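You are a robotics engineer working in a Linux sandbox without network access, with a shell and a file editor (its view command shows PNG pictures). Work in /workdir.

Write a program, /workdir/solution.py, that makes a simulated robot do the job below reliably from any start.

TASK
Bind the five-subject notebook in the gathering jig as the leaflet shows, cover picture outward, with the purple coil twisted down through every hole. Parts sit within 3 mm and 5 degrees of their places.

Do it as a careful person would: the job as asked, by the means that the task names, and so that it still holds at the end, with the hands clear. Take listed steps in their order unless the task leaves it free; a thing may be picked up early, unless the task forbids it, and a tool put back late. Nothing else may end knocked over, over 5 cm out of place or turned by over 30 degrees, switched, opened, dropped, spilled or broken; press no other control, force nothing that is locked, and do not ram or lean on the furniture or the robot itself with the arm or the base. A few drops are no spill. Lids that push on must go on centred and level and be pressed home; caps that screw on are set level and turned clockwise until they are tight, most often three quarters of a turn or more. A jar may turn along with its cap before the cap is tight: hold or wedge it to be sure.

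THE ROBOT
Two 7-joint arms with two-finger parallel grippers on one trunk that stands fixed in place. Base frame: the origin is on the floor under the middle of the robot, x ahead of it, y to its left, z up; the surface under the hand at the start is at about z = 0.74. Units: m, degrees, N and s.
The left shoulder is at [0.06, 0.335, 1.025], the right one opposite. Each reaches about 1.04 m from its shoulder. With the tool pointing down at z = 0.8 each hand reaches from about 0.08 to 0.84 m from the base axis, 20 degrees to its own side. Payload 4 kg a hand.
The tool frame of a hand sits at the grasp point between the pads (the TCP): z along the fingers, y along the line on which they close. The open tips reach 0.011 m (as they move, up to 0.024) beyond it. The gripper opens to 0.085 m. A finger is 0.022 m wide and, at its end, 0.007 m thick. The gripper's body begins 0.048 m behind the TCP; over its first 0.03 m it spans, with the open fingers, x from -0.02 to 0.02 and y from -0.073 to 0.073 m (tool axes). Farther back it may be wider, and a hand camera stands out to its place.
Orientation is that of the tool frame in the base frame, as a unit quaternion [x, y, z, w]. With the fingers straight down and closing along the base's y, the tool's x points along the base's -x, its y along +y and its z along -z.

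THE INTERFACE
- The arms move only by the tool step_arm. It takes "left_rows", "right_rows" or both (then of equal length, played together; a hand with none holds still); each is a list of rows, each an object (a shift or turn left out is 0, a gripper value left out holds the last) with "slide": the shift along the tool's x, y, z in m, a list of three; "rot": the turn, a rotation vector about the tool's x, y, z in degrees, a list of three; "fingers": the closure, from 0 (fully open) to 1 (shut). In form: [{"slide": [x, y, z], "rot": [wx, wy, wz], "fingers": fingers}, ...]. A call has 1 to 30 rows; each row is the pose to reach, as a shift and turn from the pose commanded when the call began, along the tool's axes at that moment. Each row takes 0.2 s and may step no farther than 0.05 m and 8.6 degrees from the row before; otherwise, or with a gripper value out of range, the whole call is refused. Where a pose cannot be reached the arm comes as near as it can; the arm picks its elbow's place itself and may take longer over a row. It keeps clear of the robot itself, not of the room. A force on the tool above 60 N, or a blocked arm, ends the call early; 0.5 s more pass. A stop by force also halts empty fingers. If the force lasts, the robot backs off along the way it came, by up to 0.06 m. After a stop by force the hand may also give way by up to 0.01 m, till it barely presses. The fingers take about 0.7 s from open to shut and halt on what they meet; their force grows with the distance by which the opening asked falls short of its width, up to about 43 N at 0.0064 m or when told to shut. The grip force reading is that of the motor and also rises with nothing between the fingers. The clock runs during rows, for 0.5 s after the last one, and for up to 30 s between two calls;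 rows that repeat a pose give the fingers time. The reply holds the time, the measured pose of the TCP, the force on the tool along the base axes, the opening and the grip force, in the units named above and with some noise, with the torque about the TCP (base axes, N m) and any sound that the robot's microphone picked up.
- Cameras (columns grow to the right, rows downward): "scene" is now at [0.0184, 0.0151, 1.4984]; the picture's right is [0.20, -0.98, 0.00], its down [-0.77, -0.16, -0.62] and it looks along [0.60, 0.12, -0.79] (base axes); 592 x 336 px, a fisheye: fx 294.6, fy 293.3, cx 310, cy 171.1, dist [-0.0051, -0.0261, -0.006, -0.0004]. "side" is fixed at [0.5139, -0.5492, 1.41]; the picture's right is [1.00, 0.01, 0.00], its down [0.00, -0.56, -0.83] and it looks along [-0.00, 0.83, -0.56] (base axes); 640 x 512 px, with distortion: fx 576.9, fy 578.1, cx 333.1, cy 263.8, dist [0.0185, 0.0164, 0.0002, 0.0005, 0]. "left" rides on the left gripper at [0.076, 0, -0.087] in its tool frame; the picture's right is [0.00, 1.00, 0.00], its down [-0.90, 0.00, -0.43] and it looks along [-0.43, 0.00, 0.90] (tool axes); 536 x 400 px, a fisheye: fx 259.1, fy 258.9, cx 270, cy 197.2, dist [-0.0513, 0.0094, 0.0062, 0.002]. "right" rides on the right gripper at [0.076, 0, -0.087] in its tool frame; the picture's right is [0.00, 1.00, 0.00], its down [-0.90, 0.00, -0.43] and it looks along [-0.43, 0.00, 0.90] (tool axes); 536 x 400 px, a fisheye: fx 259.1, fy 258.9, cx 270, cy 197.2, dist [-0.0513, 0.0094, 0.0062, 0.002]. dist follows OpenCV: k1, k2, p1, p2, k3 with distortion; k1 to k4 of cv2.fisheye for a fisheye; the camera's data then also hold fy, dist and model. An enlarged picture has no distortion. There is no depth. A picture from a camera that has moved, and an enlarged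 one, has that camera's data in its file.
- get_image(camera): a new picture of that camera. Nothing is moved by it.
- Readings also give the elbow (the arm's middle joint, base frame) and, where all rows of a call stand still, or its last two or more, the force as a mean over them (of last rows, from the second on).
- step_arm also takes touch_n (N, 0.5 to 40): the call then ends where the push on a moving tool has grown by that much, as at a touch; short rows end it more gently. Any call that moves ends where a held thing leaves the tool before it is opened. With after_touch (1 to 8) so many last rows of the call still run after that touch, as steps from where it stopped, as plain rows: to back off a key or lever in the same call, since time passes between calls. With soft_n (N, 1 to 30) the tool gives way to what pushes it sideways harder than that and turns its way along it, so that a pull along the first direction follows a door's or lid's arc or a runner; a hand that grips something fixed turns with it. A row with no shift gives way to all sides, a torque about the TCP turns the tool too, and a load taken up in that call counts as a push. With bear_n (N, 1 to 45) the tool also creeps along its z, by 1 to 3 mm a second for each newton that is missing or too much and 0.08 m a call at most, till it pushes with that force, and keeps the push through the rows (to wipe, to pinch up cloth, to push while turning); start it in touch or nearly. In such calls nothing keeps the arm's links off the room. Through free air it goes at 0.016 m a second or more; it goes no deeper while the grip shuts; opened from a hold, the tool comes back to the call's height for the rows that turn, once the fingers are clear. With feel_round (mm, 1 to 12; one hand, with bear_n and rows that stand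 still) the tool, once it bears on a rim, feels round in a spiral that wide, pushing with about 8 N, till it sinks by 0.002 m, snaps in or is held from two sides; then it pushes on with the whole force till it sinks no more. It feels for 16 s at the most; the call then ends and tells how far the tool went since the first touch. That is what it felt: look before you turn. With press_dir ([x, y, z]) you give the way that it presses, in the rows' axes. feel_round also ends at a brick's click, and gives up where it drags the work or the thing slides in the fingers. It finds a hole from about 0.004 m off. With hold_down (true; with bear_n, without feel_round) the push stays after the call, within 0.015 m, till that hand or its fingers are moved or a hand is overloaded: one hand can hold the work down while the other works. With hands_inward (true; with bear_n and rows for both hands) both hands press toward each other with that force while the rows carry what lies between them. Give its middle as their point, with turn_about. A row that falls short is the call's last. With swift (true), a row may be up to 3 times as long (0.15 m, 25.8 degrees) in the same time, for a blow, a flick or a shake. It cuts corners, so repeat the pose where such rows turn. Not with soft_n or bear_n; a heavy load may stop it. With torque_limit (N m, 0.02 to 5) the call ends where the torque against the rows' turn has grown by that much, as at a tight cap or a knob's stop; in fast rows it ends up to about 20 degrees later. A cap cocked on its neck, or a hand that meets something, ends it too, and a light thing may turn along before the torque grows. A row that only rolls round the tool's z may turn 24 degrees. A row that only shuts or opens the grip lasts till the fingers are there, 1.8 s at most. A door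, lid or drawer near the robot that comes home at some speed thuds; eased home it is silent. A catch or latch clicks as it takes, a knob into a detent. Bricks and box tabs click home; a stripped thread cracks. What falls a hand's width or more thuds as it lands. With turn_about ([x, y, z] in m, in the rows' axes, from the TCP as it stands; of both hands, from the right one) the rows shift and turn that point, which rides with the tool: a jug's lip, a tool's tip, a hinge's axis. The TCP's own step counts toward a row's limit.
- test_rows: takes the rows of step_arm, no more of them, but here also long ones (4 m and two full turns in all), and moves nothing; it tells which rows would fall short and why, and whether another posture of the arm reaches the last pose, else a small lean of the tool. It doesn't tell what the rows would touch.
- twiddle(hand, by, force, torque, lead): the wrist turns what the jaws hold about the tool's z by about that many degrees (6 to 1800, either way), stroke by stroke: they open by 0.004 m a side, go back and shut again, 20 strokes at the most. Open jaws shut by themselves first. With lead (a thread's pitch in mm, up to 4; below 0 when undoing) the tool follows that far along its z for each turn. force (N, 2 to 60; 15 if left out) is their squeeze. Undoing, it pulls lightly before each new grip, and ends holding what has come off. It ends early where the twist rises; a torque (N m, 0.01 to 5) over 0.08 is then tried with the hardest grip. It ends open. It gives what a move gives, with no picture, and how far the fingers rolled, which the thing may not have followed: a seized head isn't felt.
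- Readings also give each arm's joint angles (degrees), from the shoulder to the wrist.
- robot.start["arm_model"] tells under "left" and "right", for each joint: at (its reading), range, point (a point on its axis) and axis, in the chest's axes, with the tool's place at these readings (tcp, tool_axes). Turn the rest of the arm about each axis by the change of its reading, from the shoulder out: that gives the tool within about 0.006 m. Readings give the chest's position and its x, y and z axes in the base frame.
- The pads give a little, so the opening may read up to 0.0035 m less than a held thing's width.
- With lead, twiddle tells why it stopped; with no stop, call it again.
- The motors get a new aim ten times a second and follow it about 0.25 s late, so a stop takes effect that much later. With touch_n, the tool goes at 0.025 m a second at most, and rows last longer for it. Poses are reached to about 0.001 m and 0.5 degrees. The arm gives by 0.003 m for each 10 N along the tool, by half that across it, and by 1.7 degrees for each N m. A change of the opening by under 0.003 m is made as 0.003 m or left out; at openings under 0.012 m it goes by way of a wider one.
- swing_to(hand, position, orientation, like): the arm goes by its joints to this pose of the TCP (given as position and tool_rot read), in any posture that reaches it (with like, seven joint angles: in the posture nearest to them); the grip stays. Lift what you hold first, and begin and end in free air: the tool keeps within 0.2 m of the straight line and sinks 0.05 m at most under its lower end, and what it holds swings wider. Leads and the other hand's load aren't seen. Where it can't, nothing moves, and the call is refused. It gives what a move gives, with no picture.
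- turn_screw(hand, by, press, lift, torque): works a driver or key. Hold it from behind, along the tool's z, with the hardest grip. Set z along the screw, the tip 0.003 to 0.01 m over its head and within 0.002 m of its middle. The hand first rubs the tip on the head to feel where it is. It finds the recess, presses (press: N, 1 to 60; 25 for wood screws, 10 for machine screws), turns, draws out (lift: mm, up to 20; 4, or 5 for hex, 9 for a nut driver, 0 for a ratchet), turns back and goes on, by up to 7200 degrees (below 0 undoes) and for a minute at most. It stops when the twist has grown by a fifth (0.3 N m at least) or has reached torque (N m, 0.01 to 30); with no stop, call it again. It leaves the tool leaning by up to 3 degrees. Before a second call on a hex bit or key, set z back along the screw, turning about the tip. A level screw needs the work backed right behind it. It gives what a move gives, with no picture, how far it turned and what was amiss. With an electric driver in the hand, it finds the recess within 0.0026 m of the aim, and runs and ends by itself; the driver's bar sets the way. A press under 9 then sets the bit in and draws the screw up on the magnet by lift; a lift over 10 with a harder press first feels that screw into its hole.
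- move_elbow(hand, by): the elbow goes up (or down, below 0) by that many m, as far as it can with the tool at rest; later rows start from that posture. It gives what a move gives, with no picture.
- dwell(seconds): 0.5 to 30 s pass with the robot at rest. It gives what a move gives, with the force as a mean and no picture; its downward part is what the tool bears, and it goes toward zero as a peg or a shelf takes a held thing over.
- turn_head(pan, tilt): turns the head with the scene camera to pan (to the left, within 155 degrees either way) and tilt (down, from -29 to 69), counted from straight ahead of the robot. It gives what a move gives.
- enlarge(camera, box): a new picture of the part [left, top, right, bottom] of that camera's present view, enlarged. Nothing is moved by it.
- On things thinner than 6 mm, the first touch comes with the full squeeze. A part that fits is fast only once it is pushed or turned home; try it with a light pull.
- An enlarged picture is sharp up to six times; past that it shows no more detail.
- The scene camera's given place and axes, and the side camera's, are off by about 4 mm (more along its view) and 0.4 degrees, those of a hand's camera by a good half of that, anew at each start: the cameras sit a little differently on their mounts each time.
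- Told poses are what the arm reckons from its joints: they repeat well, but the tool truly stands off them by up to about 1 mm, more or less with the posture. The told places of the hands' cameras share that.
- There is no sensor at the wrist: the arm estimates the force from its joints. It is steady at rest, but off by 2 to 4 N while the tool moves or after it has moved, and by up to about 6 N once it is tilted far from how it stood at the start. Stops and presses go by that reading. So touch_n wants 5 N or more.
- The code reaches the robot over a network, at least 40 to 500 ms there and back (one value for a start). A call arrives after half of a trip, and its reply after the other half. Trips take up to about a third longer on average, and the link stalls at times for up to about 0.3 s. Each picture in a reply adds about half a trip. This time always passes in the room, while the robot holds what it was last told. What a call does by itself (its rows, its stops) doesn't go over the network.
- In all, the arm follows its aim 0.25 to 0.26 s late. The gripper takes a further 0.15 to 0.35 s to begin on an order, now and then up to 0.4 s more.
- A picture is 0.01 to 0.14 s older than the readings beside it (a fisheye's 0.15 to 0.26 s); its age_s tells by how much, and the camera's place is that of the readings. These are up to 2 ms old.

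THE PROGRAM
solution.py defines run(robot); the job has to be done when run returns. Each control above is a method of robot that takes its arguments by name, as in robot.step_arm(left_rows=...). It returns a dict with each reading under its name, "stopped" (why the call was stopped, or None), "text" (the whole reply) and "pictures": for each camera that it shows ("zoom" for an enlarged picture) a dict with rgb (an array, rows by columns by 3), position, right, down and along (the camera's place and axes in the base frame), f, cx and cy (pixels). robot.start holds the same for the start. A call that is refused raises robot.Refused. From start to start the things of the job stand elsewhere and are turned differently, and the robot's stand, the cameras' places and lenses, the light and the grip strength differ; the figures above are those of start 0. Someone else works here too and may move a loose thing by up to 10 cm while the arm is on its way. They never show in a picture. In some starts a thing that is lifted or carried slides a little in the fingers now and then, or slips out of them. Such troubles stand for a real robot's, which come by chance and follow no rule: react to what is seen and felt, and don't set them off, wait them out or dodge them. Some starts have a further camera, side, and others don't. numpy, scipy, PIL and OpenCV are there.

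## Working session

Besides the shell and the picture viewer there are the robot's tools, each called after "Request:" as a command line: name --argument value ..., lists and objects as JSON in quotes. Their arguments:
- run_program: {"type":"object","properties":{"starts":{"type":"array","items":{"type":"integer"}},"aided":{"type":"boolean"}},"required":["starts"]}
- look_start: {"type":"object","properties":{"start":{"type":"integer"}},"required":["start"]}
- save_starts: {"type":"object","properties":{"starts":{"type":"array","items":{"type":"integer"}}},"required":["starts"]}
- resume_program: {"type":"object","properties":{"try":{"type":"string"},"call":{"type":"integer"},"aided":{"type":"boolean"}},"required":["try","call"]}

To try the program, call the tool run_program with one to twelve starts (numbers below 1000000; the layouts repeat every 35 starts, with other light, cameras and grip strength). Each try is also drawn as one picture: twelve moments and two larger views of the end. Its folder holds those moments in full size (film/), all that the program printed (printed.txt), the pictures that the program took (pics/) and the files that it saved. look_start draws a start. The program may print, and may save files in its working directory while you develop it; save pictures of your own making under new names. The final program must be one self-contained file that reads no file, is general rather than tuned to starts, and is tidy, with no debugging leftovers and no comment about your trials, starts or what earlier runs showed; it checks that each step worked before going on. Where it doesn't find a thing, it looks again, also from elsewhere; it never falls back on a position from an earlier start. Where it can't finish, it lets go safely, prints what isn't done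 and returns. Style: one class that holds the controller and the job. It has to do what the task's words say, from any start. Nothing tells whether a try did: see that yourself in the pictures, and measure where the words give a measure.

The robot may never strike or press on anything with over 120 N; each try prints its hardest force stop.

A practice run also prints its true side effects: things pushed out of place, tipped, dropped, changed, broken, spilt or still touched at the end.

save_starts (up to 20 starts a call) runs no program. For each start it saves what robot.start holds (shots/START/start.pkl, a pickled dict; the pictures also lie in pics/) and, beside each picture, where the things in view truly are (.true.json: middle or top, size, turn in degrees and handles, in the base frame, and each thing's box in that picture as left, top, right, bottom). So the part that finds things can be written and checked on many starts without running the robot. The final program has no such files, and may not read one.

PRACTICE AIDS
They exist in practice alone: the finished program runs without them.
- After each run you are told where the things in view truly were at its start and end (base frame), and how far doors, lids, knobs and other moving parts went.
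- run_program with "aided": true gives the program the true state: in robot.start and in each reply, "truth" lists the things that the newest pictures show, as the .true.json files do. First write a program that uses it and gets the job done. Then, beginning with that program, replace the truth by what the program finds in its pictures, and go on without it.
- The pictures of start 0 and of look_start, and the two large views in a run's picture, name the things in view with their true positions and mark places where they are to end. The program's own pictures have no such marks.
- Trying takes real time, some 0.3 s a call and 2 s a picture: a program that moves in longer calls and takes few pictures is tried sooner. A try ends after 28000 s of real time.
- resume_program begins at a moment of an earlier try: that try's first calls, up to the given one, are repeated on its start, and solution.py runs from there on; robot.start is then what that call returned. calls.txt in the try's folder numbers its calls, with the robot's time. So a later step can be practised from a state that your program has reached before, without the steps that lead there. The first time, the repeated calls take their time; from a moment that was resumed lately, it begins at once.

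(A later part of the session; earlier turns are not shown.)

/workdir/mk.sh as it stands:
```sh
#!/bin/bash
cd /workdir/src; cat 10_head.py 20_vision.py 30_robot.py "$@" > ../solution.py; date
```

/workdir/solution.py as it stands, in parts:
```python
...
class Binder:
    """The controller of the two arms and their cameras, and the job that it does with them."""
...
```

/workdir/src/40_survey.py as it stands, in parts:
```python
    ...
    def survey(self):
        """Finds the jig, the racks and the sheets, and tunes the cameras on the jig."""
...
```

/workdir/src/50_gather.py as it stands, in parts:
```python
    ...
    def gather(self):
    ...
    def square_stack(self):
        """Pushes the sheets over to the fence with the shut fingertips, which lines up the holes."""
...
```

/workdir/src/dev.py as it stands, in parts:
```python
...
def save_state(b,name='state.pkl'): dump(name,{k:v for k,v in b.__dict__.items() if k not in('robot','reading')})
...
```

```bash
cd /workdir; cat src/30_robot.py src/40_survey.py
```

```text
# ---------------------------------------------------------------- the robot

TIP = 0.024                        # how far the shut fingers reach beyond the TCP
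OPENING, WRIST, ARM_REACH = 0.085, 0.3095, 0.735
HAND_CAMERA = frame((0.076, 0, -0.087), (0, 1, 0), (-0.431, 0, 0.902))
MOUNT_GIVE = np.r_[[0.003] * 3, np.radians([0.3] * 3)]
PARKED = np.radians([0, -22, 0, 129, 0, 73, -90])
SHOT_GIVE = np.r_[[0.0003] * 3, np.radians([0.06] * 3)]


def hand_balls(opening):
    """Centres (tool axes) and radii of balls that cover a hand; the first four are the pads'."""
    w = 1000 * opening
    pairs = [(0, w / 2 + 5, 12, 12), (0, w / 2 + 6, -6, 12), (0, w / 2 + 18, -24 - 0.1 * w, 19),
             (0, 46 + 0.22 * w, -48 - 0.12 * w, 13), (0, 52 + 0.12 * w, -64 - 0.25 * w, 14),
             (0, 18, -66, 24), (0, 20, -88, 25), (58, 22, -151, 29)]
    singles = [(-42, 0, -102, 27), (80, 0, -99, 21), (52, 0, -116, 14), (0, 0, -118, 43),
               (0, 0, -160, 44), (0, 0, -205, 45), (0, 0, -255, 46)]
    return np.array([(x, side * y, z, r) for x, y, z, r in pairs for side in (1, -1)] + singles) / 1000


def hand_screen(pose, opening):
    """The fingers and the palm, as a body that hides things from the hand's own camera."""
    half = opening / 2
    parts = [box(-0.037, 0.037, -0.04, 0.04, -0.1, -0.052)]
    for side in (1, -1):
        parts += [box(-0.012, 0.012, side * half, side * (half + 0.008), -0.014, TIP),
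                  box(-0.014, 0.014, side * half, side * (half + 0.019), -0.02, 0.008),
                  box(-0.02, 0.02, side * half * 0.6, side * (half + 0.04), -0.07, -0.014)]
    return {"pose": pose, "solids": [planes_of(part) for part in parts]}


def block(place, x0, x1, y0, y1, z0, z1):
    """A box to keep clear of: the way into its axes, and its half sizes."""
    low, high = np.array([x0, y0, z0]), np.array([x1, y1, z1])
    return inv(place @ shift(*(low + high) / 2)), (high - low) / 2


def room_left(balls, blocks, others=()):
    """The least distance of some balls from blocks and from other balls."""
    least = np.inf
    if len(blocks):
        into, half = map(np.array, zip(*blocks))
        local = np.einsum("bij,nj->nbi", into[:, :3, :3], balls[:, :3]) + into[:, :3, 3]
        outside = np.linalg.norm((np.abs(local) - half).clip(0), axis=2)
        least = (outside - balls[:, 3:]).min()
    if len(others):
        spans = np.linalg.norm(balls[:, None, :3] - others[:, :3], axis=2)
        least = min(least, (spans - balls[:, 3:] - others[:, 3]).min())
    return least


def coil_grasp(height, azimuth, tilt, camera_side=1):
    """The tool pose with the middle of the pads on an upright axis at that height, the hand
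    standing off toward that azimuth and tilted that far; the camera is above or below it."""
    return (shift(z=height) @ turn(z=azimuth) @ turn(y=180 + tilt) @ turn(z=90 - 90 * camera_side)
            @ shift(z=-0.005))


class Setback(Exception):
    """A step that did not work."""


class Binder:
    """The controller of the two arms and their cameras, and the job that it does with them."""

    def __init__(self, robot):
        self.robot = robot
        self.reading = robot.start
        self.arms = {hand: self.arm_model(hand) for hand in HANDS}
        self.aim = {hand: self.tool(hand) for hand in HANDS}
        self.lens = dict(robot.start["pictures"])
        self.mount = {camera: np.eye(4) for camera in HANDS + ("scene",)}
        self.jig = None            # as the arm that is named sees it
        self.jigs = {}
        self.racks = {}
        self.waiting = {}          # the rack and the slot of each sheet that is still to take
        self.colours = {}
        self.drawn = dict.fromkeys(HANDS, 0)
        self.gathered = []
        self.coil = None           # its pose while it stands on the peg

    # ------------------------------------------------------------ kinematics

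    def arm_model(self, hand):
        model = self.reading["arm_model"][hand]
        chest = shift(*self.reading["chest position"])
        axes = np.array(model["axis"])
        return {"zero": np.radians(model["at"]), "range": np.radians(model["range"]),
                "points": moved(chest, model["point"]),
                "axes": axes / np.linalg.norm(axes, axis=1, keepdims=True),
                "tool": chest @ frame(model["tcp"], model["tool_axes"][0], model["tool_axes"][2])}

    def tool(self, hand):
        pose = shift(*self.reading[hand + "_position"])
        pose[:3, :3] = Rotation.from_quat(self.reading[hand + "_tool_rot"]).as_matrix()
        return pose

    def joints(self, hand):
        return np.radians(self.reading[hand + "_joint angles"])

    def opening(self, hand):
        return self.reading[hand + "_gripper_width"]

    def chain(self, hand, joints):
        """The tool's pose and the joints' points and axes in a posture."""
        arm = self.arms[hand]
        spin, offset, points, axes = np.eye(3), np.zeros(3), [], []
        for point, axis, angle in zip(arm["points"], arm["axes"], joints - arm["zero"]):
            points.append(spin @ point + offset)
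            axes.append(spin @ axis)
            spin = spin @ cv2.Rodrigues(axis * angle)[0]
            offset = points[-1] - spin @ point
        pose = shift(*offset)
        pose[:3, :3] = spin
        return pose @ arm["tool"], np.array(points), np.array(axes)

    def solve(self, hand, joints, goal, rounds=2):
        """The posture in which the arm gets to a near pose: it moves its joints the least."""
        for _ in range(rounds):
            pose, points, axes = self.chain(hand, joints)
            error = np.r_[goal[:3, 3] - pose[:3, 3], untwist(goal @ inv(pose))[3:]]
            rates = np.c_[np.cross(axes, pose[:3, 3] - points), axes]
            joints = joints + rates @ np.linalg.solve(rates.T @ rates + 1e-4 * np.eye(6), error)
        return joints

    def postures(self, hand, goal):
        """Postures with the elbow up that reach a pose, the elbow swung in or out."""
        arm = self.arms[hand]
        wrist = moved(goal, (0, 0, -WRIST)) - arm["points"][1]
        heading = np.arctan2(wrist[1], wrist[0]) * np.sign(arm["axes"][0, 2])
        found = []
        for swivel in (0, 25, -25, 50, -50):
            joints = np.radians([0, 35, swivel, 65, 0, 70, 0]) + heading * np.eye(7)[0]
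            across = (inv(self.chain(hand, joints)[0]) @ goal)[:3, 0]
            joints[6] = np.arctan2(across[1], across[0]) * (arm["axes"][6] @ arm["tool"][:3, 2])
            for pose in between(self.chain(hand, joints)[0], [goal], 0.06, 15):
                joints = self.solve(hand, joints, pose)
            joints = (self.solve(hand, joints, goal, 4) + np.pi) % (2 * np.pi) - np.pi
            if apart(self.chain(hand, joints)[0], goal)[0] < 0.001:
                found.append(joints)
        return found

    def balls(self, hand, joints, opening):
        """Balls that cover an arm in a posture: those of its hand, then wrist, elbow and links."""
        pose, points, _ = self.chain(hand, joints)
        balls = hand_balls(opening)
        balls[:, :3] = moved(pose, balls[:, :3])
        return np.r_[balls, np.c_[np.linspace(points[5], points[3], 6), [0.055] + [0.05] * 4 + [0.062]],
                     np.c_[np.linspace(points[3], points[1], 7)[1:5], [0.055] * 4]]

    def play(self, hand, joints, goals):
        """The postures through which rows would take an arm, as far as it can follow them."""
        low, high = self.arms[hand]["range"].T
        postures = []
        for pose in between(self.chain(hand, joints)[0], goals, 0.03, 10):
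            joints = self.solve(hand, joints, pose)
            if (joints < low + 0.04).any() or (joints > high - 0.04).any() or joints[3] < 0.25:
                return None
            postures.append(joints)
        return postures

    # ------------------------------------------------------------ keeping clear

    def obstacles(self):
        jig, pocket = self.jig, self.jig @ POCKET
        found = {"table": [block(np.eye(4), -1, 2, -2, 2, 0, TABLE)],
                 "wall": [block(jig, -2, 2, 0.345, 1, -1, 2)],
                 "leaflet": [block(jig @ shift(0.18) @ turn(y=22), 0, 0.3, -0.45, 0.35, 0, 0.3)],
                 "jig": [block(jig, -0.055, 0.055, -0.087, 0.087, 0, 0.025),
                         block(pocket, -0.024, 0, -0.057, 0.031, 0, FRONT_WALL),
                         block(pocket, 0, 0.006, -0.057, 0.031, 0, 0.104)],
                 "stack": [block(pocket, -STACK, 0, -WIDTH / 2, WIDTH / 2, 0, HEIGHT)],
                 "racks": [block(rack, -0.125, 0.125, -0.06, 0.06, 0, 0.06)
                           for rack in self.racks.values()]}
        for name, (side, slot) in self.waiting.items():
            found[name] = [block(self.racks[side] @ slot_place(slot),
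                                 -0.003, 0, -WIDTH / 2, WIDTH / 2, 0, HEIGHT)]
        if self.coil is not None:
            found["coil"] = [block(self.coil, -0.016, 0.016, -0.016, 0.016, 0, COIL_LENGTH + 0.002)]
        return found

    def room(self, hand, postures, opening, skip=()):
        """How near an arm comes to things and to the other arm in these postures. Things named
        in skip are what the fingers work on; only the rest of the arm must keep off them."""
        other = HANDS[hand == "left"]
        others = self.balls(other, self.joints(other), self.opening(other))
        far, near = [], []
        for name, blocks in self.obstacles().items():
            (near if name in skip else far).extend(blocks)
        least = np.inf
        for joints in postures:
            balls = self.balls(hand, joints, opening)
            least = min(least, room_left(balls, far, others), room_left(balls[6:], near))
        return least

    def plan(self, hand, goals, opening, skip=(), margin=0.005, reach=ARM_REACH - 0.006):
        """A posture from which an arm can go through these poses with room to spare, or None."""
        wrists = [moved(goal, (0, 0, -WRIST)) - self.arms[hand]["points"][1] for goal in goals]
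        if np.linalg.norm(wrists, axis=1).max() > reach:
            return None
        for joints in self.postures(hand, goals[0]):
            postures = self.play(hand, joints, goals)
            if postures and self.room(hand, postures, opening, skip) > margin:
                return joints
        return None

    # ------------------------------------------------------------ moving

    def follow(self, hand, poses, opening=None, **options):
        """Plays poses as rows and tells whether they all ran."""
        while poses:
            start, rows = self.aim[hand], []
            for pose in poses[:30]:
                gap = untwist(inv(start) @ pose)
                if rows and np.linalg.norm(gap[3:]) > 2.9:
                    break
                rows.append({"slide": gap[:3].tolist(), "rot": np.degrees(gap[3:]).tolist()})
                if opening is not None:
                    rows[-1]["fingers"] = float(np.clip(1 - opening / OPENING, 0, 1))
            self.reading = self.robot.step_arm(**{hand + "_rows": rows}, **options)
            self.aim[hand], poses = poses[len(rows) - 1], poses[len(rows):]
            distance, angle = apart(self.aim[hand], self.tool(hand))
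            if self.reading["stopped"] or distance > 0.008 or angle > 4:
                self.aim[hand] = self.tool(hand)
                return False
        return True

    def move(self, hand, *goals, step=0.03, opening=None, **options):
        """Goes straight from goal to goal and comes to rest."""
        poses = between(self.aim[hand], goals, step, min(7, 250 * step))
        return self.follow(hand, poses + poses[-1:], opening, **options)

    def grip(self, hand, opening):
        self.follow(hand, [self.aim[hand]], opening)

    def swing(self, hand, joints):
        goal = self.chain(hand, joints)[0]
        self.reading = self.robot.swing_to(
            hand=hand, position=goal[:3, 3].tolist(), like=np.degrees(joints).tolist(),
            orientation=Rotation.from_matrix(goal[:3, :3]).as_quat().tolist())
        self.aim[hand] = self.tool(hand) if self.reading["stopped"] else goal
        return not self.reading["stopped"]

    def travel(self, hand, joints):
        """Swings an arm to a posture, raising it on the way where things stand between."""
        start, opening = self.joints(hand), self.opening(hand)
        middle, up = (start + joints) / 2, np.radians([0, -15, 0, 0, 0, 0, 0])
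        routes = [[], [middle + up], [start + up, joints + up], [np.r_[PARKED[:6], middle[6]]],
                  [start + up, np.r_[PARKED[:6], middle[6]], joints + up]]
        wanted = min(0.025, 0.7 * self.room(hand, [start, joints], opening))
        for route in routes:
            stops = [start] + route + [joints]
            way = np.concatenate([np.linspace(a, b, 20) for a, b in zip(stops, stops[1:])])
            if self.room(hand, way, opening) >= wanted:
                if not all(self.swing(hand, stop) for stop in stops[1:]):
                    raise Setback("the %s arm was stopped on its way" % hand)
                return
        raise Setback("the %s arm has no free way" % hand)

    def park(self, hand):
        if np.abs(self.joints(hand) - PARKED).max() > 0.2:
            self.travel(hand, PARKED)

    # ------------------------------------------------------------ looking

    def shot(self, camera, picture):
        eye = frame(picture["position"], picture["right"], picture["along"]) @ self.mount[camera]
        arms = [self.balls(hand, self.joints(hand), self.opening(hand))
                for hand in HANDS if hand != camera]
        screens = [hand_screen(self.tool(hand), self.opening(hand))
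                   for hand in HANDS if hand == camera]
        return dict(picture, camera=camera, eye=eye, tones=tones(picture["rgb"]), give=SHOT_GIVE,
                    arms=np.concatenate(arms), screens=screens)

    def look(self, camera):
        self.lens[camera] = self.robot.get_image(camera=camera)["pictures"][camera]
        return self.shot(camera, self.lens[camera])

    def zoom(self, camera, points):
        """An enlarged picture that just holds these points."""
        lens = self.lens[camera]
        if camera in HANDS:
            eye = self.tool(camera) @ HAND_CAMERA
        else:
            eye = frame(lens["position"], lens["right"], lens["along"])
        where = pixels(lens, moved(inv(eye @ self.mount[camera]), points))
        size = np.array(lens["rgb"].shape[1::-1])
        half = np.clip(np.ptp(where, axis=0).max() / 2 + 5, size[0] / 13, size[1] / 2)
        middle = np.clip((where.min(0) + where.max(0)) / 2, half, size - half)
        reply = self.robot.enlarge(camera=camera,
                                   box=[int(v) for v in np.r_[middle - half, middle + half]])
        return self.shot(camera, reply["pictures"]["zoom"])

    @staticmethod
    def viewpoint(target, distance, heading, dip, roll=0):
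        """The tool pose whose camera looks at target from that far, toward that heading and that
        many degrees off straight down; with no roll the fingers lie beyond the target."""
        eye = shift(*target) @ turn(z=heading) @ turn(y=180 - dip) @ turn(z=90 + roll)
        return eye @ shift(z=-distance) @ inv(HAND_CAMERA)

    # ------------------------------------------------------------ finding things

    def survey(self):
        """Finds the jig, the racks and the sheets, and tunes the cameras on the jig."""
        for hand in HANDS:
            if not self.swing(hand, PARKED):
                raise Setback("the %s arm was stopped on its way" % hand)
        for pan, tilt in ((17, 50), (5, 45), (30, 55)):
            self.reading = self.robot.turn_head(pan=pan, tilt=tilt)
            self.look("scene")
            shot = self.zoom("scene", box(0.4, 0.8, -0.15, 0.52, TABLE, 0.9))
            score, pose = search(shot, JIG, (0.6, 0.19), 0.18, (-4, 0, 4))
            if score > 0.45:
                break
        else:
            raise Setback("the jig was not found")
        jig = body(JIG, pose, (6, 6, 0, 0, 0, 2))
        fit([shot], [jig], (5, 3, 2, 1.2))
        self.jig = jig["pose"]
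        for side, y in zip(HANDS, (0.2, -0.21)):
            self.search_rack(side, SLOTS[side], moved(self.jig, (0, y, 0)))
        self.name_sheets()
        for hand in HANDS:
            self.tune(hand)
        self.jig = self.jigs["left"]
        shot = dict(self.zoom("scene", moved(self.jig, JIG["points"])), give=SHOT_GIVE / 10)
        rough = body(JIG, jig["pose"], (4, 4, 0, 0, 0, 1))
        fit([shot], [rough], (3, 2, 1.2))
        told = shot["eye"]
        shot.update(eye=shift(*(self.jig - rough["pose"])[:3, 3]) @ told, give=np.full(6, 0.004))
        fit([shot], [body(JIG, self.jig)], (2, 1.2, 0.8, 0.6))
        self.mount["scene"] = inv(told) @ shot["eye"]
        print('scene',mm(self.mount['scene'])) #dev

    def tune(self, hand):
        """Looks at the jig from four sides to learn where it is and how the hand's camera sits."""
        middle = moved(self.jig, (0, 0, 0.06))
        views = [self.viewpoint(middle, 0.33, heading, 30, roll)
                 for heading in (0, 45, -45, 90, -90) for roll in (0, 60, -60, 120, -120, 180)]
        used, shots = [], []
        while views and len(shots) < 4:
            views.sort(key=lambda view: sum(1 / (1 + apart(view, old)[1])
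                                            + 1 / (1 + 400 * apart(view, old)[0]) for old in used))
            view = views.pop(0)
            joints = self.plan(hand, [view], OPENING, margin=0.035)
            if joints is not None:
                self.travel(hand, joints)
                self.grip(hand, OPENING)
                used.append(view)
                shots.append(self.zoom(hand, moved(self.jig, JIG["points"])))
        self.park(hand)
        jig = body(JIG, self.jig, (8, 8, 1, 0.1, 0.1, 2))
        screens = [self.rack_body(side) for side in HANDS]
        fit(shots, [jig], (12, 8, 5, 3), screens)
        jig = body(JIG, jig["pose"], (4, 4, 1, 0.1, 0.1, 1))
        mounts = fit(shots, [jig], (3, 2, 2, 1.2, 1.2, 0.8, 0.6), screens, {hand: MOUNT_GIVE})
        print('tune',hand,len(shots),mm(jig['pose']),mm(mounts[hand]),round(jig['support'],2)); self.log.append(dict(tune=shots,jig=jig['pose'])) #dev
        if len(shots) < 3 or jig["support"] < 0.35:
            raise Setback("the %s camera did not see the jig well" % hand)
        self.mount[hand], self.jigs[hand] = mounts[hand], jig["pose"]

    def rack_body(self, side, give=(0, 0, 0, 0, 0, 0), without=None):
        slots = [slot for name, (rack, slot) in self.waiting.items()
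                 if rack == side and name != without]
        return body(rack_shape(slots), self.racks[side], give)

    def place_rack(self, side, pose):
        """Notes where a rack stands; the coil goes with the left one."""
        if side == "left" and self.coil is not None:
            self.coil = pose @ inv(self.racks[side]) @ self.coil
        self.racks[side] = pose

    def search_rack(self, side, slots, middle):
        """Looks for a rack with sheets in these slots all round a place."""
        form = rack_shape(slots)
        for span in (0.13, 0.2):
            shot = self.zoom("scene", middle + box(-0.25, 0.25, -0.25, 0.25, 0, 0.1))
            score, pose = search(shot, form, middle, span, range(-54, 55, 3), self.jig[:3, 3])
            print('search',side,round(score,2),mm(pose)) #dev
            if score > 0.45:
                rack = body(form, pose, (6, 6, 0, 0, 0, 3))
                fit([shot], [rack], (5, 3, 2, 1.2), [body(JIG, self.jig)])
                return self.place_rack(side, rack["pose"])
            for hand in HANDS:
                self.park(hand)
        raise Setback("the %s rack was not found" % side)

    def name_sheets(self):
        """Tells the sheets apart by their colours."""
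        shot = self.zoom("scene", np.concatenate([moved(rack, box(-0.1, 0.1, -0.05, 0.05, 0, 0.17))
                                                  for rack in self.racks.values()]))
        places = [(side, slot) for side in HANDS for slot in SLOTS[side]]
        colours = [colour_of(shot, self.racks[side] @ slot_place(slot)) for side, slot in places]
        if any(colour is None for colour in colours):
            raise Setback("an arm hides a sheet")
        gaps = np.array([COLOURS[name] for name in ORDER])[:, None] - (colours - np.mean(colours, 0))
        for row, column in zip(*linear_sum_assignment(np.linalg.norm(gaps, axis=2))):
            if np.linalg.norm(gaps[row, column]) > 0.35:
                raise Setback("the %s sheet was not found" % ORDER[row])
            self.waiting[ORDER[row]], self.colours[ORDER[row]] = places[column], colours[column]
        self.coil = self.racks["left"] @ PEG

    def looks_like(self, name, shot, pose):
        """Whether the scene camera sees that sheet's colour there, as far as it can tell."""
        colour = colour_of(shot, pose)
        return colour is None or np.linalg.norm((colour - self.colours[name]) * (0.3, 1, 1)) < 0.25

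    def find_sheet(self, name, hand=None):
        """The pose of a sheet in its rack, from the scene camera and that of a hand near it."""
        side, slot = self.waiting[name]
        for _ in range(3):
            around = moved(self.racks[side], box(-0.13, 0.13, -0.07, 0.07, 0, 0.17))
            shots = [dict(self.zoom("scene", around), give=SHOT_GIVE * (5, 5, 5, 1, 1, 1))]
            if hand:
                shots.append(self.look(hand))
            rack = self.rack_body(side, (6, 6, 0, 0, 0, 3))
            fit(shots, [rack], (8, 5, 3, 2, 1.2), [body(JIG, self.jig)])
            sheet = body(SHEETS[name], rack["pose"] @ slot_place(slot), (0.5, 3, 0.3, 0.2, 1, 1))
            rest = dict(self.rack_body(side, without=name), pose=rack["pose"])
            rest["solids"].append(lip(slot))
            fit(shots, [sheet], (3, 2, 1.2, 0.8), [rest, body(JIG, self.jig)])
            print(' find',name,hand,'rack',mm(inv(self.racks[side])@rack['pose'])[[0,1,5]],'%.2f'%rack['support'],'sheet',mm(inv(rack["pose"] @ slot_place(slot))@sheet['pose']),'%.2f'%sheet['support'],self.looks_like(name, shots[0], sheet["pose"])); self.note(shots,[rest,sheet]) #dev
            if (rack["support"] > 0.4 and sheet["support"] > 0.35
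                    and self.looks_like(name, shots[0], sheet["pose"])):
                self.place_rack(side, rack["pose"])
                return sheet["pose"]
            slots = [other for rack, other in self.waiting.values() if rack == side]
            self.search_rack(side, slots, self.racks[side][:3, 3])
        raise Setback("the %s sheet is not in its rack" % name)
```

```bash
cd /workdir; cat src/50_gather.py src/60_thread.py src/dev.py
```

```text
    # ------------------------------------------------------------ gathering the sheets

    @staticmethod
    def way_out(place, tilt):
        """The poses that a sheet would have in the hand: twice above the rack, then where it is
        gripped, and on its way up. Tilting it forward spares the arm some reach."""
        gripped = place @ turn(y=-min(tilt / 5, 6))
        above = [gripped @ shift(x, 0, HEIGHT + z) @ turn(y=-tilt * share) @ shift(z=-HEIGHT)
                 for x, z, share in ((-0.02, 0.09, 0.5), (0, 0.03, 0.25))]
        return above + [gripped, gripped @ shift(z=0.018) @ turn(y=-tilt / 8),
                        gripped @ shift(0.001, 0, 0.06) @ turn(y=-tilt / 4),
                        place @ shift(-0.02, 0, 0.185) @ turn(y=-tilt)]

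    def way_in(self, name, hand, tilt, lean):
        """The poses of a sheet from high above the pocket, down the face of the stack and over to
        the fence, then those of the hand's retreat. It is let go where the rear finger still
        clears the stack."""
        face = -sum(THICKNESS[other] for other in self.gathered) - 0.0007
        play = POCKET_DEPTH + face - THICKNESS[name]
        low = 0.015 + 0.011 * abs(np.sin(np.radians(lean)))
        most = (tilt - 10) / 4

        def tilt_at(z):
            return min(most, 0.7 * np.degrees(np.arctan2(play, FRONT_WALL - 0.008 - z)))

        return [self.jigs[hand] @ POCKET @ shift(x, y, z) @ turn(y=-angle) for x, y, z, angle in (
            (-0.04, 0.003, 0.175, tilt), (face - 0.003, 0.003, 0.085, most + 3),
            (face, 0.002, 0.066, most), (face, 0.002, 0.04, tilt_at(0.04)),
            (face, 0.002, low, tilt_at(low)), (face, -0.0005, low, tilt_at(low)),
            (face, 0, low + 0.03, tilt_at(low) + 2), (-0.03, 0, low + 0.09, tilt))]

    def plan_sheet(self, name, place):
        """Chooses the hand, its posture, its grasp and the tilt with which a sheet is carried, and
        the lean of that grasp in the sheet's plane; None where it is out of reach."""
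        leans = (0, 5, 10, 15, 22, 30, 45, 60, -15, -30, -45, -60)
        options = sorted(itertools.product(HANDS, leans, (1, -1), (15, 30, 45)),
                         key=lambda option: abs(option[1]) + option[3])
        for reach, (hand, lean, camera_side, tilt) in itertools.product((0.715, 0.729), options):
            grasp = (shift(-THICKNESS[name] / 2, 0, HEIGHT - 0.012) @ turn(x=-lean)
                     @ frame((0, 0, TIP), (0, camera_side, 0), (0, 0, -1)))
            if lean * camera_side < 20:
                poses = self.way_out(place, tilt) + self.way_in(name, hand, tilt, lean)
                joints = self.plan(hand, [pose @ grasp for pose in poses], 0.042, (name, "stack"),
                                   reach=reach)
                if joints is not None:
                    print('plan',name,hand,lean,camera_side,tilt,np.degrees(joints).round()) #dev
                    return hand, joints, grasp, tilt, lean
        return None

    def grip_sheet(self, name, place, hand, joints, grasp, tilt):
        """Grips a sheet by its top edge, looking at it twice on the way down. Returns where it
        stood, or None where it has to be tried anew."""
        self.park(HANDS[hand == "left"])
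        self.travel(hand, joints)
        self.grip(hand, 0.042)
        above = self.aim[hand]
        for step, options in ((1, {}), (2, {"step": 0.005, "touch_n": 8})):
            earlier, place = place, self.find_sheet(name, hand)
            distance, angle = apart(earlier, place)
            if distance > 0.008 or angle > 5 or not self.move(
                    hand, self.way_out(place, tilt)[step] @ grasp, **options):
                break
        else:
            self.grip(hand, 0)
            show(self,hand,'shut') #dev
            if 0.001 < self.opening(hand) < 0.004:
                return place
            self.grip(hand, 0.042)
        show(self,hand,'missed') #dev
        self.move(hand, above)
        return None

    def draw_rack(self, side):
        """Draws a rack a little nearer by the foremost of its sheets."""
        name = min((name for name in self.waiting if self.waiting[name][0] == side),
                   key=self.waiting.get)
        place = self.find_sheet(name)
        plan = self.plan_sheet(name, place)
        if plan is None or self.drawn[side] > 0.03:
            raise Setback("the %s rack is out of reach" % side)
        hand, joints, grasp, tilt, _ = plan
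        place = self.grip_sheet(name, place, hand, joints, grasp, tilt)
        if place is not None:
            pull = shift(*(-0.02 * self.racks[side][:3, 0]))
            poses = [pull @ pose @ grasp for pose in self.way_out(place, tilt)]
            self.move(hand, poses[2], step=0.003, touch_n=12)
            self.drawn[side] += 0.02
            self.place_rack(side, pull @ self.racks[side])
            self.grip(hand, 0.042)
            self.move(hand, poses[1], poses[0])

    def take_sheet(self, name):
        """Lifts a sheet out of its rack and carries it over the jig. Returns the hand, the grasp,
        the tilt and the lean, or None where it has to be tried anew."""
        place = self.find_sheet(name)
        plan = self.plan_sheet(name, place)
        if plan is None:
            return self.draw_rack(self.waiting[name][0])
        hand, joints, grasp, tilt, lean = plan
        place = self.grip_sheet(name, place, hand, joints, grasp, tilt)
        if place is None:
            return None
        poses = [pose @ grasp for pose in
                 self.way_out(place, tilt)[2:] + self.way_in(name, hand, tilt, lean)[:2]]
        rows = (between(poses[0], poses[1:2], 0.006, 7) + between(poses[1], poses[2:3], 0.015, 7)
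                + between(poses[2], poses[3:], 0.03, 7) + poses[-1:])
        if self.follow(hand, rows) and self.opening(hand) > 0.001:
            return hand, grasp, tilt, lean
        show(self,hand,'LOST'); print(self.reading['text'][:300]); self.truth(); self.note([self.zoom('scene',box(.4,.8,-.15,.52,.74,.9)),self.look(hand)],[]) #dev
        self.grip(hand, 0.042)
        self.move(hand, shift(z=max(0, 1.0 - self.aim[hand][2, 3])) @ self.aim[hand])
        return None

    def see_held(self, name, hand, grasp):
        """Measures how a sheet hangs in the fingers, and gives the tool's pose in its axes."""
        form = joined((SHEETS[name], inv(grasp)))
        sheet = body(form, self.tool(hand), (3, 0.3, 3, 1, 4, 1))
        shot = self.zoom("scene", moved(sheet["pose"], form["points"]))
        fit([shot], [sheet], (12, 8, 5, 3, 2, 1.2, 0.8), [body(JIG, self.jig)])
        print(' held',mm(inv(self.tool(hand))@sheet['pose']),'%.2f'%sheet['support']); self.note([shot],[sheet]) #dev
        if sheet["support"] < 0.35:
            return grasp
        return grasp @ inv(sheet["pose"]) @ self.tool(hand)

    def put_sheet(self, name, hand, grasp, tilt, lean):
        """Lets a sheet down into the pocket, in front of the others."""
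        poses = self.way_in(name, hand, tilt, lean)
        grasp = self.see_held(name, hand, grasp)
        self.move(hand, poses[1] @ grasp, poses[2] @ grasp, step=0.01)
        ok=self.move(hand, *[pose @ grasp for pose in poses[3:6]], step=0.005, touch_n=8)
        show(self,hand,'in %s'%ok) #dev
        self.grip(hand, 0.016)
        self.move(hand, poses[6] @ grasp, poses[7] @ grasp)
        del self.waiting[name]
        self.gathered.append(name)
        sheet = self.see_stack()

    def see_stack(self):
        """Measures the front sheet of the stack with the scene camera."""
        name = self.gathered[-1]
        place = self.jig @ POCKET @ shift(-sum(THICKNESS[other] for other in self.gathered[:-1]))
        sheet = body(SHEETS[name], place, (1, 5, 1, 1, 2, 1))
        shot = self.zoom("scene", moved(place, box(0, 0, -0.06, 0.07, 0, 0.17)))
        fit([shot], [sheet], (8, 5, 3, 2, 1.2, 0.8), [body(JIG, self.jig)])
        print(' stack',mm(inv(place)@sheet['pose']),'%.2f'%sheet['support'],self.looks_like(name,shot,sheet['pose'])); self.note([shot],[sheet]); self.truth() #dev
        return sheet

    def gather(self):
        for name in ORDER:
            for _ in range(7):
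                plan = self.take_sheet(name)
                if plan:
                    break
            else:
                raise Setback("the %s sheet could not be taken" % name)
            self.put_sheet(name, *plan)

    def plan_tamp(self):
        """A posture and the tool's poses for two pushes on the stack's left edge, one on its
        rear sheets and one on its front ones."""
        for lean, camera_side in itertools.product((25, 35, 18), (1, -1)):
            tool = turn(x=-lean) @ frame((0, 0.011, TIP), (0, camera_side, 0), (0, 0, -1))
            pushes = [[self.jigs["left"] @ POCKET @ shift(x, WIDTH / 2 + gap, height) @ tool
                       for gap, height in ((0.04, 0.16), (0.028, 0.05), (0.002, 0.05), (-0.002, 0.05))]
                      for x in (-0.0045, -0.012)]
            joints = self.plan("left", pushes[0] + pushes[1][1:], 0, ("stack", "jig"), 0.002)
            if joints is not None:
                print('tamp',lean,camera_side) #dev
                return joints, pushes
        raise Setback("there is no room to square the stack")

    def square_stack(self):
        """Pushes the sheets over to the fence with the shut fingertips, which lines up the holes."""
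        self.park("right")
        joints, pushes = self.plan_tamp()
        self.travel("left", joints)
        self.grip("left", 0)
        for above, beside, near, home in pushes:
            self.move("left", beside, step=0.02)
            self.move("left", near, step=0.003, touch_n=8)
            show(self,'left','pre') #dev
            self.move("left", home, step=0.0005, touch_n=6)
            show(self,'left','tamp'); print(mm(inv(self.jig@POCKET)@self.tool('left')@inv(home)@self.jig@POCKET)); self.truth() #dev
            self.move("left", beside, step=0.01)
        self.move("left", above, step=0.02)
        self.see_stack()

    # ------------------------------------------------------------ twisting the coil in

    def gauge(self):
        """Measures with the right camera how the coil stands on the spine and how far its tip has
        come. Returns by how much the tip lags and how far the cover's top has been dragged."""
        shot = dict(self.look("right"), give=SHOT_GIVE / 10)
        pocket = self.seen @ inv(SPINE)
        screens = [body(sheet_shape(STACK - 0.0025), pocket), body(JIG, pocket @ inv(POCKET))]
        cover = body(SHEETS["cover"], pocket @ self.cover, (2, 2, 2, 1, 1, 1))
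        coil = body(COIL, self.seen @ self.lean @ track(self.phase), (3, 3, 3, 2, 2, 0.05))
        fit([shot], [cover, coil], (3, 3, 2, 1.2, 0.8, 0.6), screens)
        self.lean = inv(self.seen) @ coil["pose"] @ inv(track(self.phase))
        self.cover = inv(pocket) @ cover["pose"]
        turns = np.arange(-1.5, 2, 0.01)
        strength = wire_strength([shot], coil["pose"], turns, screens + [cover])
        score = np.cumsum(np.nan_to_num(0.1 - strength))
        likely = turns[score > score.max() - 0.6]
        lag = 360 * likely[np.abs(likely).argmin()]
        self.phase += lag
        corner = (0, HOLE_Y, TOP_HOLE)
        drag = moved(self.cover, corner) - moved(COVER_PLACE, corner)
        M=shift(z=(max(0,track(self.phase)[2,3])+TOP_HOLE)/2); print(' %5d az %d coil'%(self.phase,self.azimuth),mm(inv(M)@self.lean@M)[:5].round(1),'%.2f'%coil['support'],'cover',(drag*1000).round(1),'%.2f'%cover['support'],'lag %d (%d)'%(lag,360*turns[score.argmax()])) #dev
        return lag, drag

    def sweep(self, by):
        """The left hand sets the coil right on the spine and turns it clockwise by that much."""
        grasp = inv(self.spine @ self.lean @ track(self.phase)) @ self.aim["left"]
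        drift = self.drifts.get((self.azimuth, by), np.zeros(6))
        aim = shift(0, 0.0003, 0.0003 + 0.0008 * np.clip(-1 - self.phase / 100, 0, 1))
        error = untwist(inv(aim) @ self.lean)
        shares = np.r_[0, np.linspace(0, 1, int(abs(by) / 7) + 2), 1]
        self.follow("left", [
            self.spine @ aim @ twist(error * (i == 0) / 2 - drift * share)
            @ track(self.phase - by * share) @ grasp for i, share in enumerate(shares)])
        key = self.azimuth, by
        self.phase, self.azimuth, self.lean = self.phase - by, self.azimuth - by, aim
        lag, drag = self.gauge()
        if not lag:
            self.drifts[key] = drift + 0.4 * untwist(inv(aim) @ self.lean)
        return lag, drag

    def coil_top(self):
        return track(self.phase)[2, 3] + COIL_LENGTH

    def regrip(self, backward):
        """Takes the coil anew at the start of a stroke, or at its end to turn backward."""
        top = self.coil_top()
        if self.steadying and top < 0.245:
            self.stop_cover()
        if self.steadying:
            self.grip("right", COIL_GRIP)
        self.grip("left", 0.042 if self.steadying else 0.055)
        if not self.steadying: self.gauge() #dev
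        if top > 0.172:
            self.stroke = (-130, -250)
            grasps = [coil_grasp(max(top - 0.028, 0.177), 0, tilt) for tilt in (15, 30, 40)]
        else:
            self.stroke = (-240, -300)
            grasps = [shift(0.006) @ coil_grasp(top - 0.016, 0, 0)]
        start, end = self.stroke[::-1] if backward else self.stroke
        for grasp in grasps:
            back, forth = [[self.spine @ turn(z=azimuth) @ grasp for azimuth in
                            np.linspace(a, b, int(abs(a - b) / 8) + 2)]
                           for a, b in ((self.azimuth, start), (start, end))]
            postures = self.play("left", self.joints("left"), back + forth)
            if postures and min(joints[3] for joints in postures) > 0.4 and self.room("left", postures, 0.045, ("stack",)) > 0.005:
                break
        else:
            raise Setback("no room for a stroke")
        print('regrip',round(top,4),np.degrees(np.arccos(-grasp[2,2])).round(),self.reading['left_joint angles']) #dev
        self.move("left", *back)
        self.azimuth = start
        self.grip("left", COIL_GRIP)
        if self.steadying:
            self.grip("right", 0.036)
        self.lean = np.eye(4)
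        self.gauge()

    def stop_cover(self):
        """The right hand lets go of the coil and stands a fingertip before the cover."""
        stop = self.seen @ shift(-STACK / 2 - 0.001, -0.04, 0.115) @ turn(z=-135) @ turn(y=258)
        stop = stop @ turn(z=180) @ shift(0, 0.007, -TIP)
        self.move("right", self.aim["right"] @ shift(z=-0.045), step=0.015)
        front = self.seen @ shift(-0.035) @ inv(self.seen)
        self.move("right", front @ self.aim["right"])
        self.move("right", front @ stop, opening=0)
        self.move("right", stop, step=0.008)
        self.steadying = False

    def twist_in(self):
        back = 0
        while self.phase > FINISH + 15:
            by = -60 if back else min(60, self.phase - FINISH)
            if not self.stroke[1] <= self.azimuth - by <= self.stroke[0]:
                self.regrip(by < 0)
            lag, drag = self.sweep(by)
            back = by > 0 and (lag > 25 or drag[0] < -0.002)
            if back: print('BACK') #dev


import pickle
np.set_printoptions(precision=4, suppress=True, linewidth=170)
def show(b, h, tag=''):
    l=b.reading; print(tag,h[0],l['time_s'],l[h+'_position'],'F',l[h+'_contact_force'],'T',l[h+'_ft_torque'],'w',l[h+'_gripper_width'],'j7',l[h+'_joint angles'][6],l['stopped'] or '')
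def mm(M): v=untwist(M); return np.round(np.r_[v[:3]*1000,np.degrees(v[3:])],2)
def overlay(shots, things, name=None, screens=(), scale=1.3):
    ims=[]
    for s in shots:
        im=cv2.resize(np.ascontiguousarray(s['rgb'][:,:,::-1]),None,fx=scale,fy=scale,interpolation=cv2.INTER_CUBIC); im=(255*(im/255.)**.75).astype(np.uint8)
        for t,c in zip(things,[(0,0,255),(0,255,0),(0,255,255),(255,0,255),(255,255,0)]*3):
            for u,v in (in_view(s,s['eye'],t,list(things)+list(screens))[1]+.5)*scale-.5: cv2.circle(im,(int(u+.5),int(v+.5)),1,c,-1)
        ims.append(im)
    H=max(i.shape[0] for i in ims); M=np.concatenate([np.pad(i,((0,H-i.shape[0]),(0,0),(0,0))) for i in ims],1)
    if name: cv2.imwrite(name,M)
    return M
def dump(name,obj):
    def strip(o):
        if isinstance(o,dict): return {k:strip(v) for k,v in o.items() if k!='tones'}
        if isinstance(o,(list,tuple)): return [strip(v) for v in o]
        return o
    pickle.dump(strip(obj),open(name,'wb'))
def undump(name):
    def fill(o):
        if isinstance(o,dict):
            o={k:fill(v) for k,v in o.items()}
            if 'rgb' in o: o['tones']=tones(o['rgb'])
        elif isinstance(o,list): o=[fill(v) for v in o]
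        return o
    return fill(pickle.load(open(name,'rb')))
def resumed(robot,start):
    st=pickle.load(open(f'/workdir/shots/{start}/start.pkl','rb')); s=dict(robot.start); s['arm_model']=st['arm_model']; s['pictures']=st['pictures']
    class R:
        Refused=robot.Refused
        def __getattr__(_,k): return getattr(robot,k)
    r=R(); r.start=s; return Binder(r)
def truth(r): print('   T',[(u['name'][:5],u['centre'],u['yaw'],u['tilt']) for u in r['truth'] if u['size'][1] in(.148,.171)])
def tr(r): print('   T',' '.join('(%d %d %d|%d %d)'%(u['centre'][0]*1000+.5-550,u['centre'][1]*1000+.5-189,u['centre'][2]*1000+.5-843,u['yaw']+90,u['tilt']) for u in r['truth'] if u['size'][1] in(.148,.171)))
def sheet_of(ims,name,cols=4):
    ims=[cv2.resize(i,(500,500)) for i in ims]; ims+=[0*ims[0]]*(-len(ims)%cols)
    cv2.imwrite(name,np.concatenate([np.concatenate(ims[k:k+cols],1) for k in range(0,len(ims),cols)],0)[:,:,::-1])
def load_shot(b,f):
    import json; d=json.load(open(f[:-4]+'.json')); d['rgb']=np.ascontiguousarray(cv2.imread(f)[:,:,::-1]); cam=f.split('_')[-1][:-4]
    return b.shot(cam if cam!='zoom' else d.get('camera',b.zcam),d)

Binder.log=[]; Binder.count=0
def _note(self,shots,things,screens=()):
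    self.count+=1; cv2.imwrite('n%03d.jpg'%self.count,overlay(shots,things,screens=screens,scale=1)); print('   [n%03d t%.0f]'%(self.count,self.reading['time_s']))
def _truth(self):
    T=self.robot.get_image(camera='scene').get('truth')
    if not T: return
    J=shift(round((self.jig[0,3]-.008)/.05)*.05+.008,round((self.jig[1,3]+.008)/.05)*.05-.008,.74)@POCKET; out=[]
    for u in T:
        if u['size'][1] in(.148,.171):
            p=moved(inv(J),u['centre'])*1000-(0,0,74)
            if abs(p[1])<100 or u['tilt'] not in (80,92): out.append('%s(%.1f %.1f %.1f|%d %d)'%(u['name'][0],*p,u['yaw']+90,u['tilt']))
    print('   T',' '.join(out))
Binder.note=_note; Binder.truth=_truth
STATE='aim lens mount jig jigs racks waiting colours gathered coil'.split()
def save_state(b,name='state.pkl'): dump(name,{k:v for k,v in b.__dict__.items() if k not in('robot','reading')})
def load_state(robot,f):
    b=Binder.__new__(Binder); b.__dict__.update(undump(f)); b.robot=robot; b.reading=robot.start; return b
```

```bash
cd /workdir; cat src/y2.py; cat src/x12.py; cat > src/y3.py <<'EOF'


def run(robot):
    b=Binder(robot)
    try:
        b.survey(); print('surveyed',b.reading['time_s'])
        b.gather(); b.square_stack()
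    except Setback as e:
        print('SETBACK',e)
    b.log=[]; save_state(b); print('end',b.reading['time_s'])
EOF
./mk.sh 40_survey.py 50_gather.py dev.py y3.py; python -c "import ast;ast.parse(open('solution.py').read())"
```

```text
def run(robot):
    b=Binder(robot); b.swing('right',PARKED)
    R=shift(.504,-.036,.74)@turn(z=1); out=[]; ims=[]
    for sl in(-.083,-.021):
        M=b.viewpoint(moved(R,(sl-.013,-.06,.025)),.27,91,42,180); q=b.postures('right',M)[0]; print(M[:3,3],(b.balls('right',q,.085)@[0,0,1,-1]).min())
        if (b.balls('right',q,.085)@[0,0,1,-1]).min()<.79: continue
        if not out: M0=shift(z=.15)@M; b.swing('right',b.postures('right',M0)[0])
        b.move('right',M)
        s=b.zoom('right',moved(R,box(sl-.035,sl+.015,-.06,-.06,0,.06))); out.append(s)
        im=cv2.resize(s['rgb'][:,:,::-1],None,fx=1.3,fy=1.3,interpolation=cv2.INTER_CUBIC); im=(255*(im/255.)**.6).astype(np.uint8)
        for x in np.arange(-.03,.021,.01):
            for z in np.arange(.012,.063,.01):
                u,v=pixels(s,moved(inv(s['eye'])@R,(sl-.013+x,-.06,z)))*1.3; cv2.circle(im,(int(u),int(v)),2,(0,0,255),-1)
        ims.append(im[::-1,::-1])
    cv2.imwrite('o.png',np.concatenate(ims,1))
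COIL_GRIP=.027; FINISH=-5775; COVER_PLACE=shift(THICKNESS['cover']-STACK)
def room(self,hand,postures,opening,skip=()):
    J=self.jig; other='right'; ob=self.balls(other,self.joints(other),self.opening(other))
    return min(room_left(self.balls(hand,q,opening),[block(J,-1,1,.345,1,-1,2)],ob) for q in postures)
Binder.room=room
def run(robot):
    b=b6(robot); d=undump('/workdir/runs/020_start6/d.pkl'); b.aim=d['aim']; b.phase=d['a']; b.seen=d['SR']; b.lean=d['dev']; b.cover=COVER_PLACE
    b.spine=b.jig@POCKET@SPINE; b.drifts={}; b.azimuth=-130; b.stroke=(-130,-250); b.steadying=True
    b.grip('left',.027); b.grip('right',.036); b.gauge()
    try: b.twist_in()
    finally: dump('d.pkl',{k:getattr(b,k) for k in'aim phase seen lean cover drifts azimuth stroke steadying'.split()})
    b.grip('left',.05); b.gauge(); b.move('left',b.aim['left']@shift(z=-.08)); b.move('right',b.aim['right']@shift(z=-.08)); b.look('right')
    tr(robot.get_image(camera='scene'))
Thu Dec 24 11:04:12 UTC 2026
```

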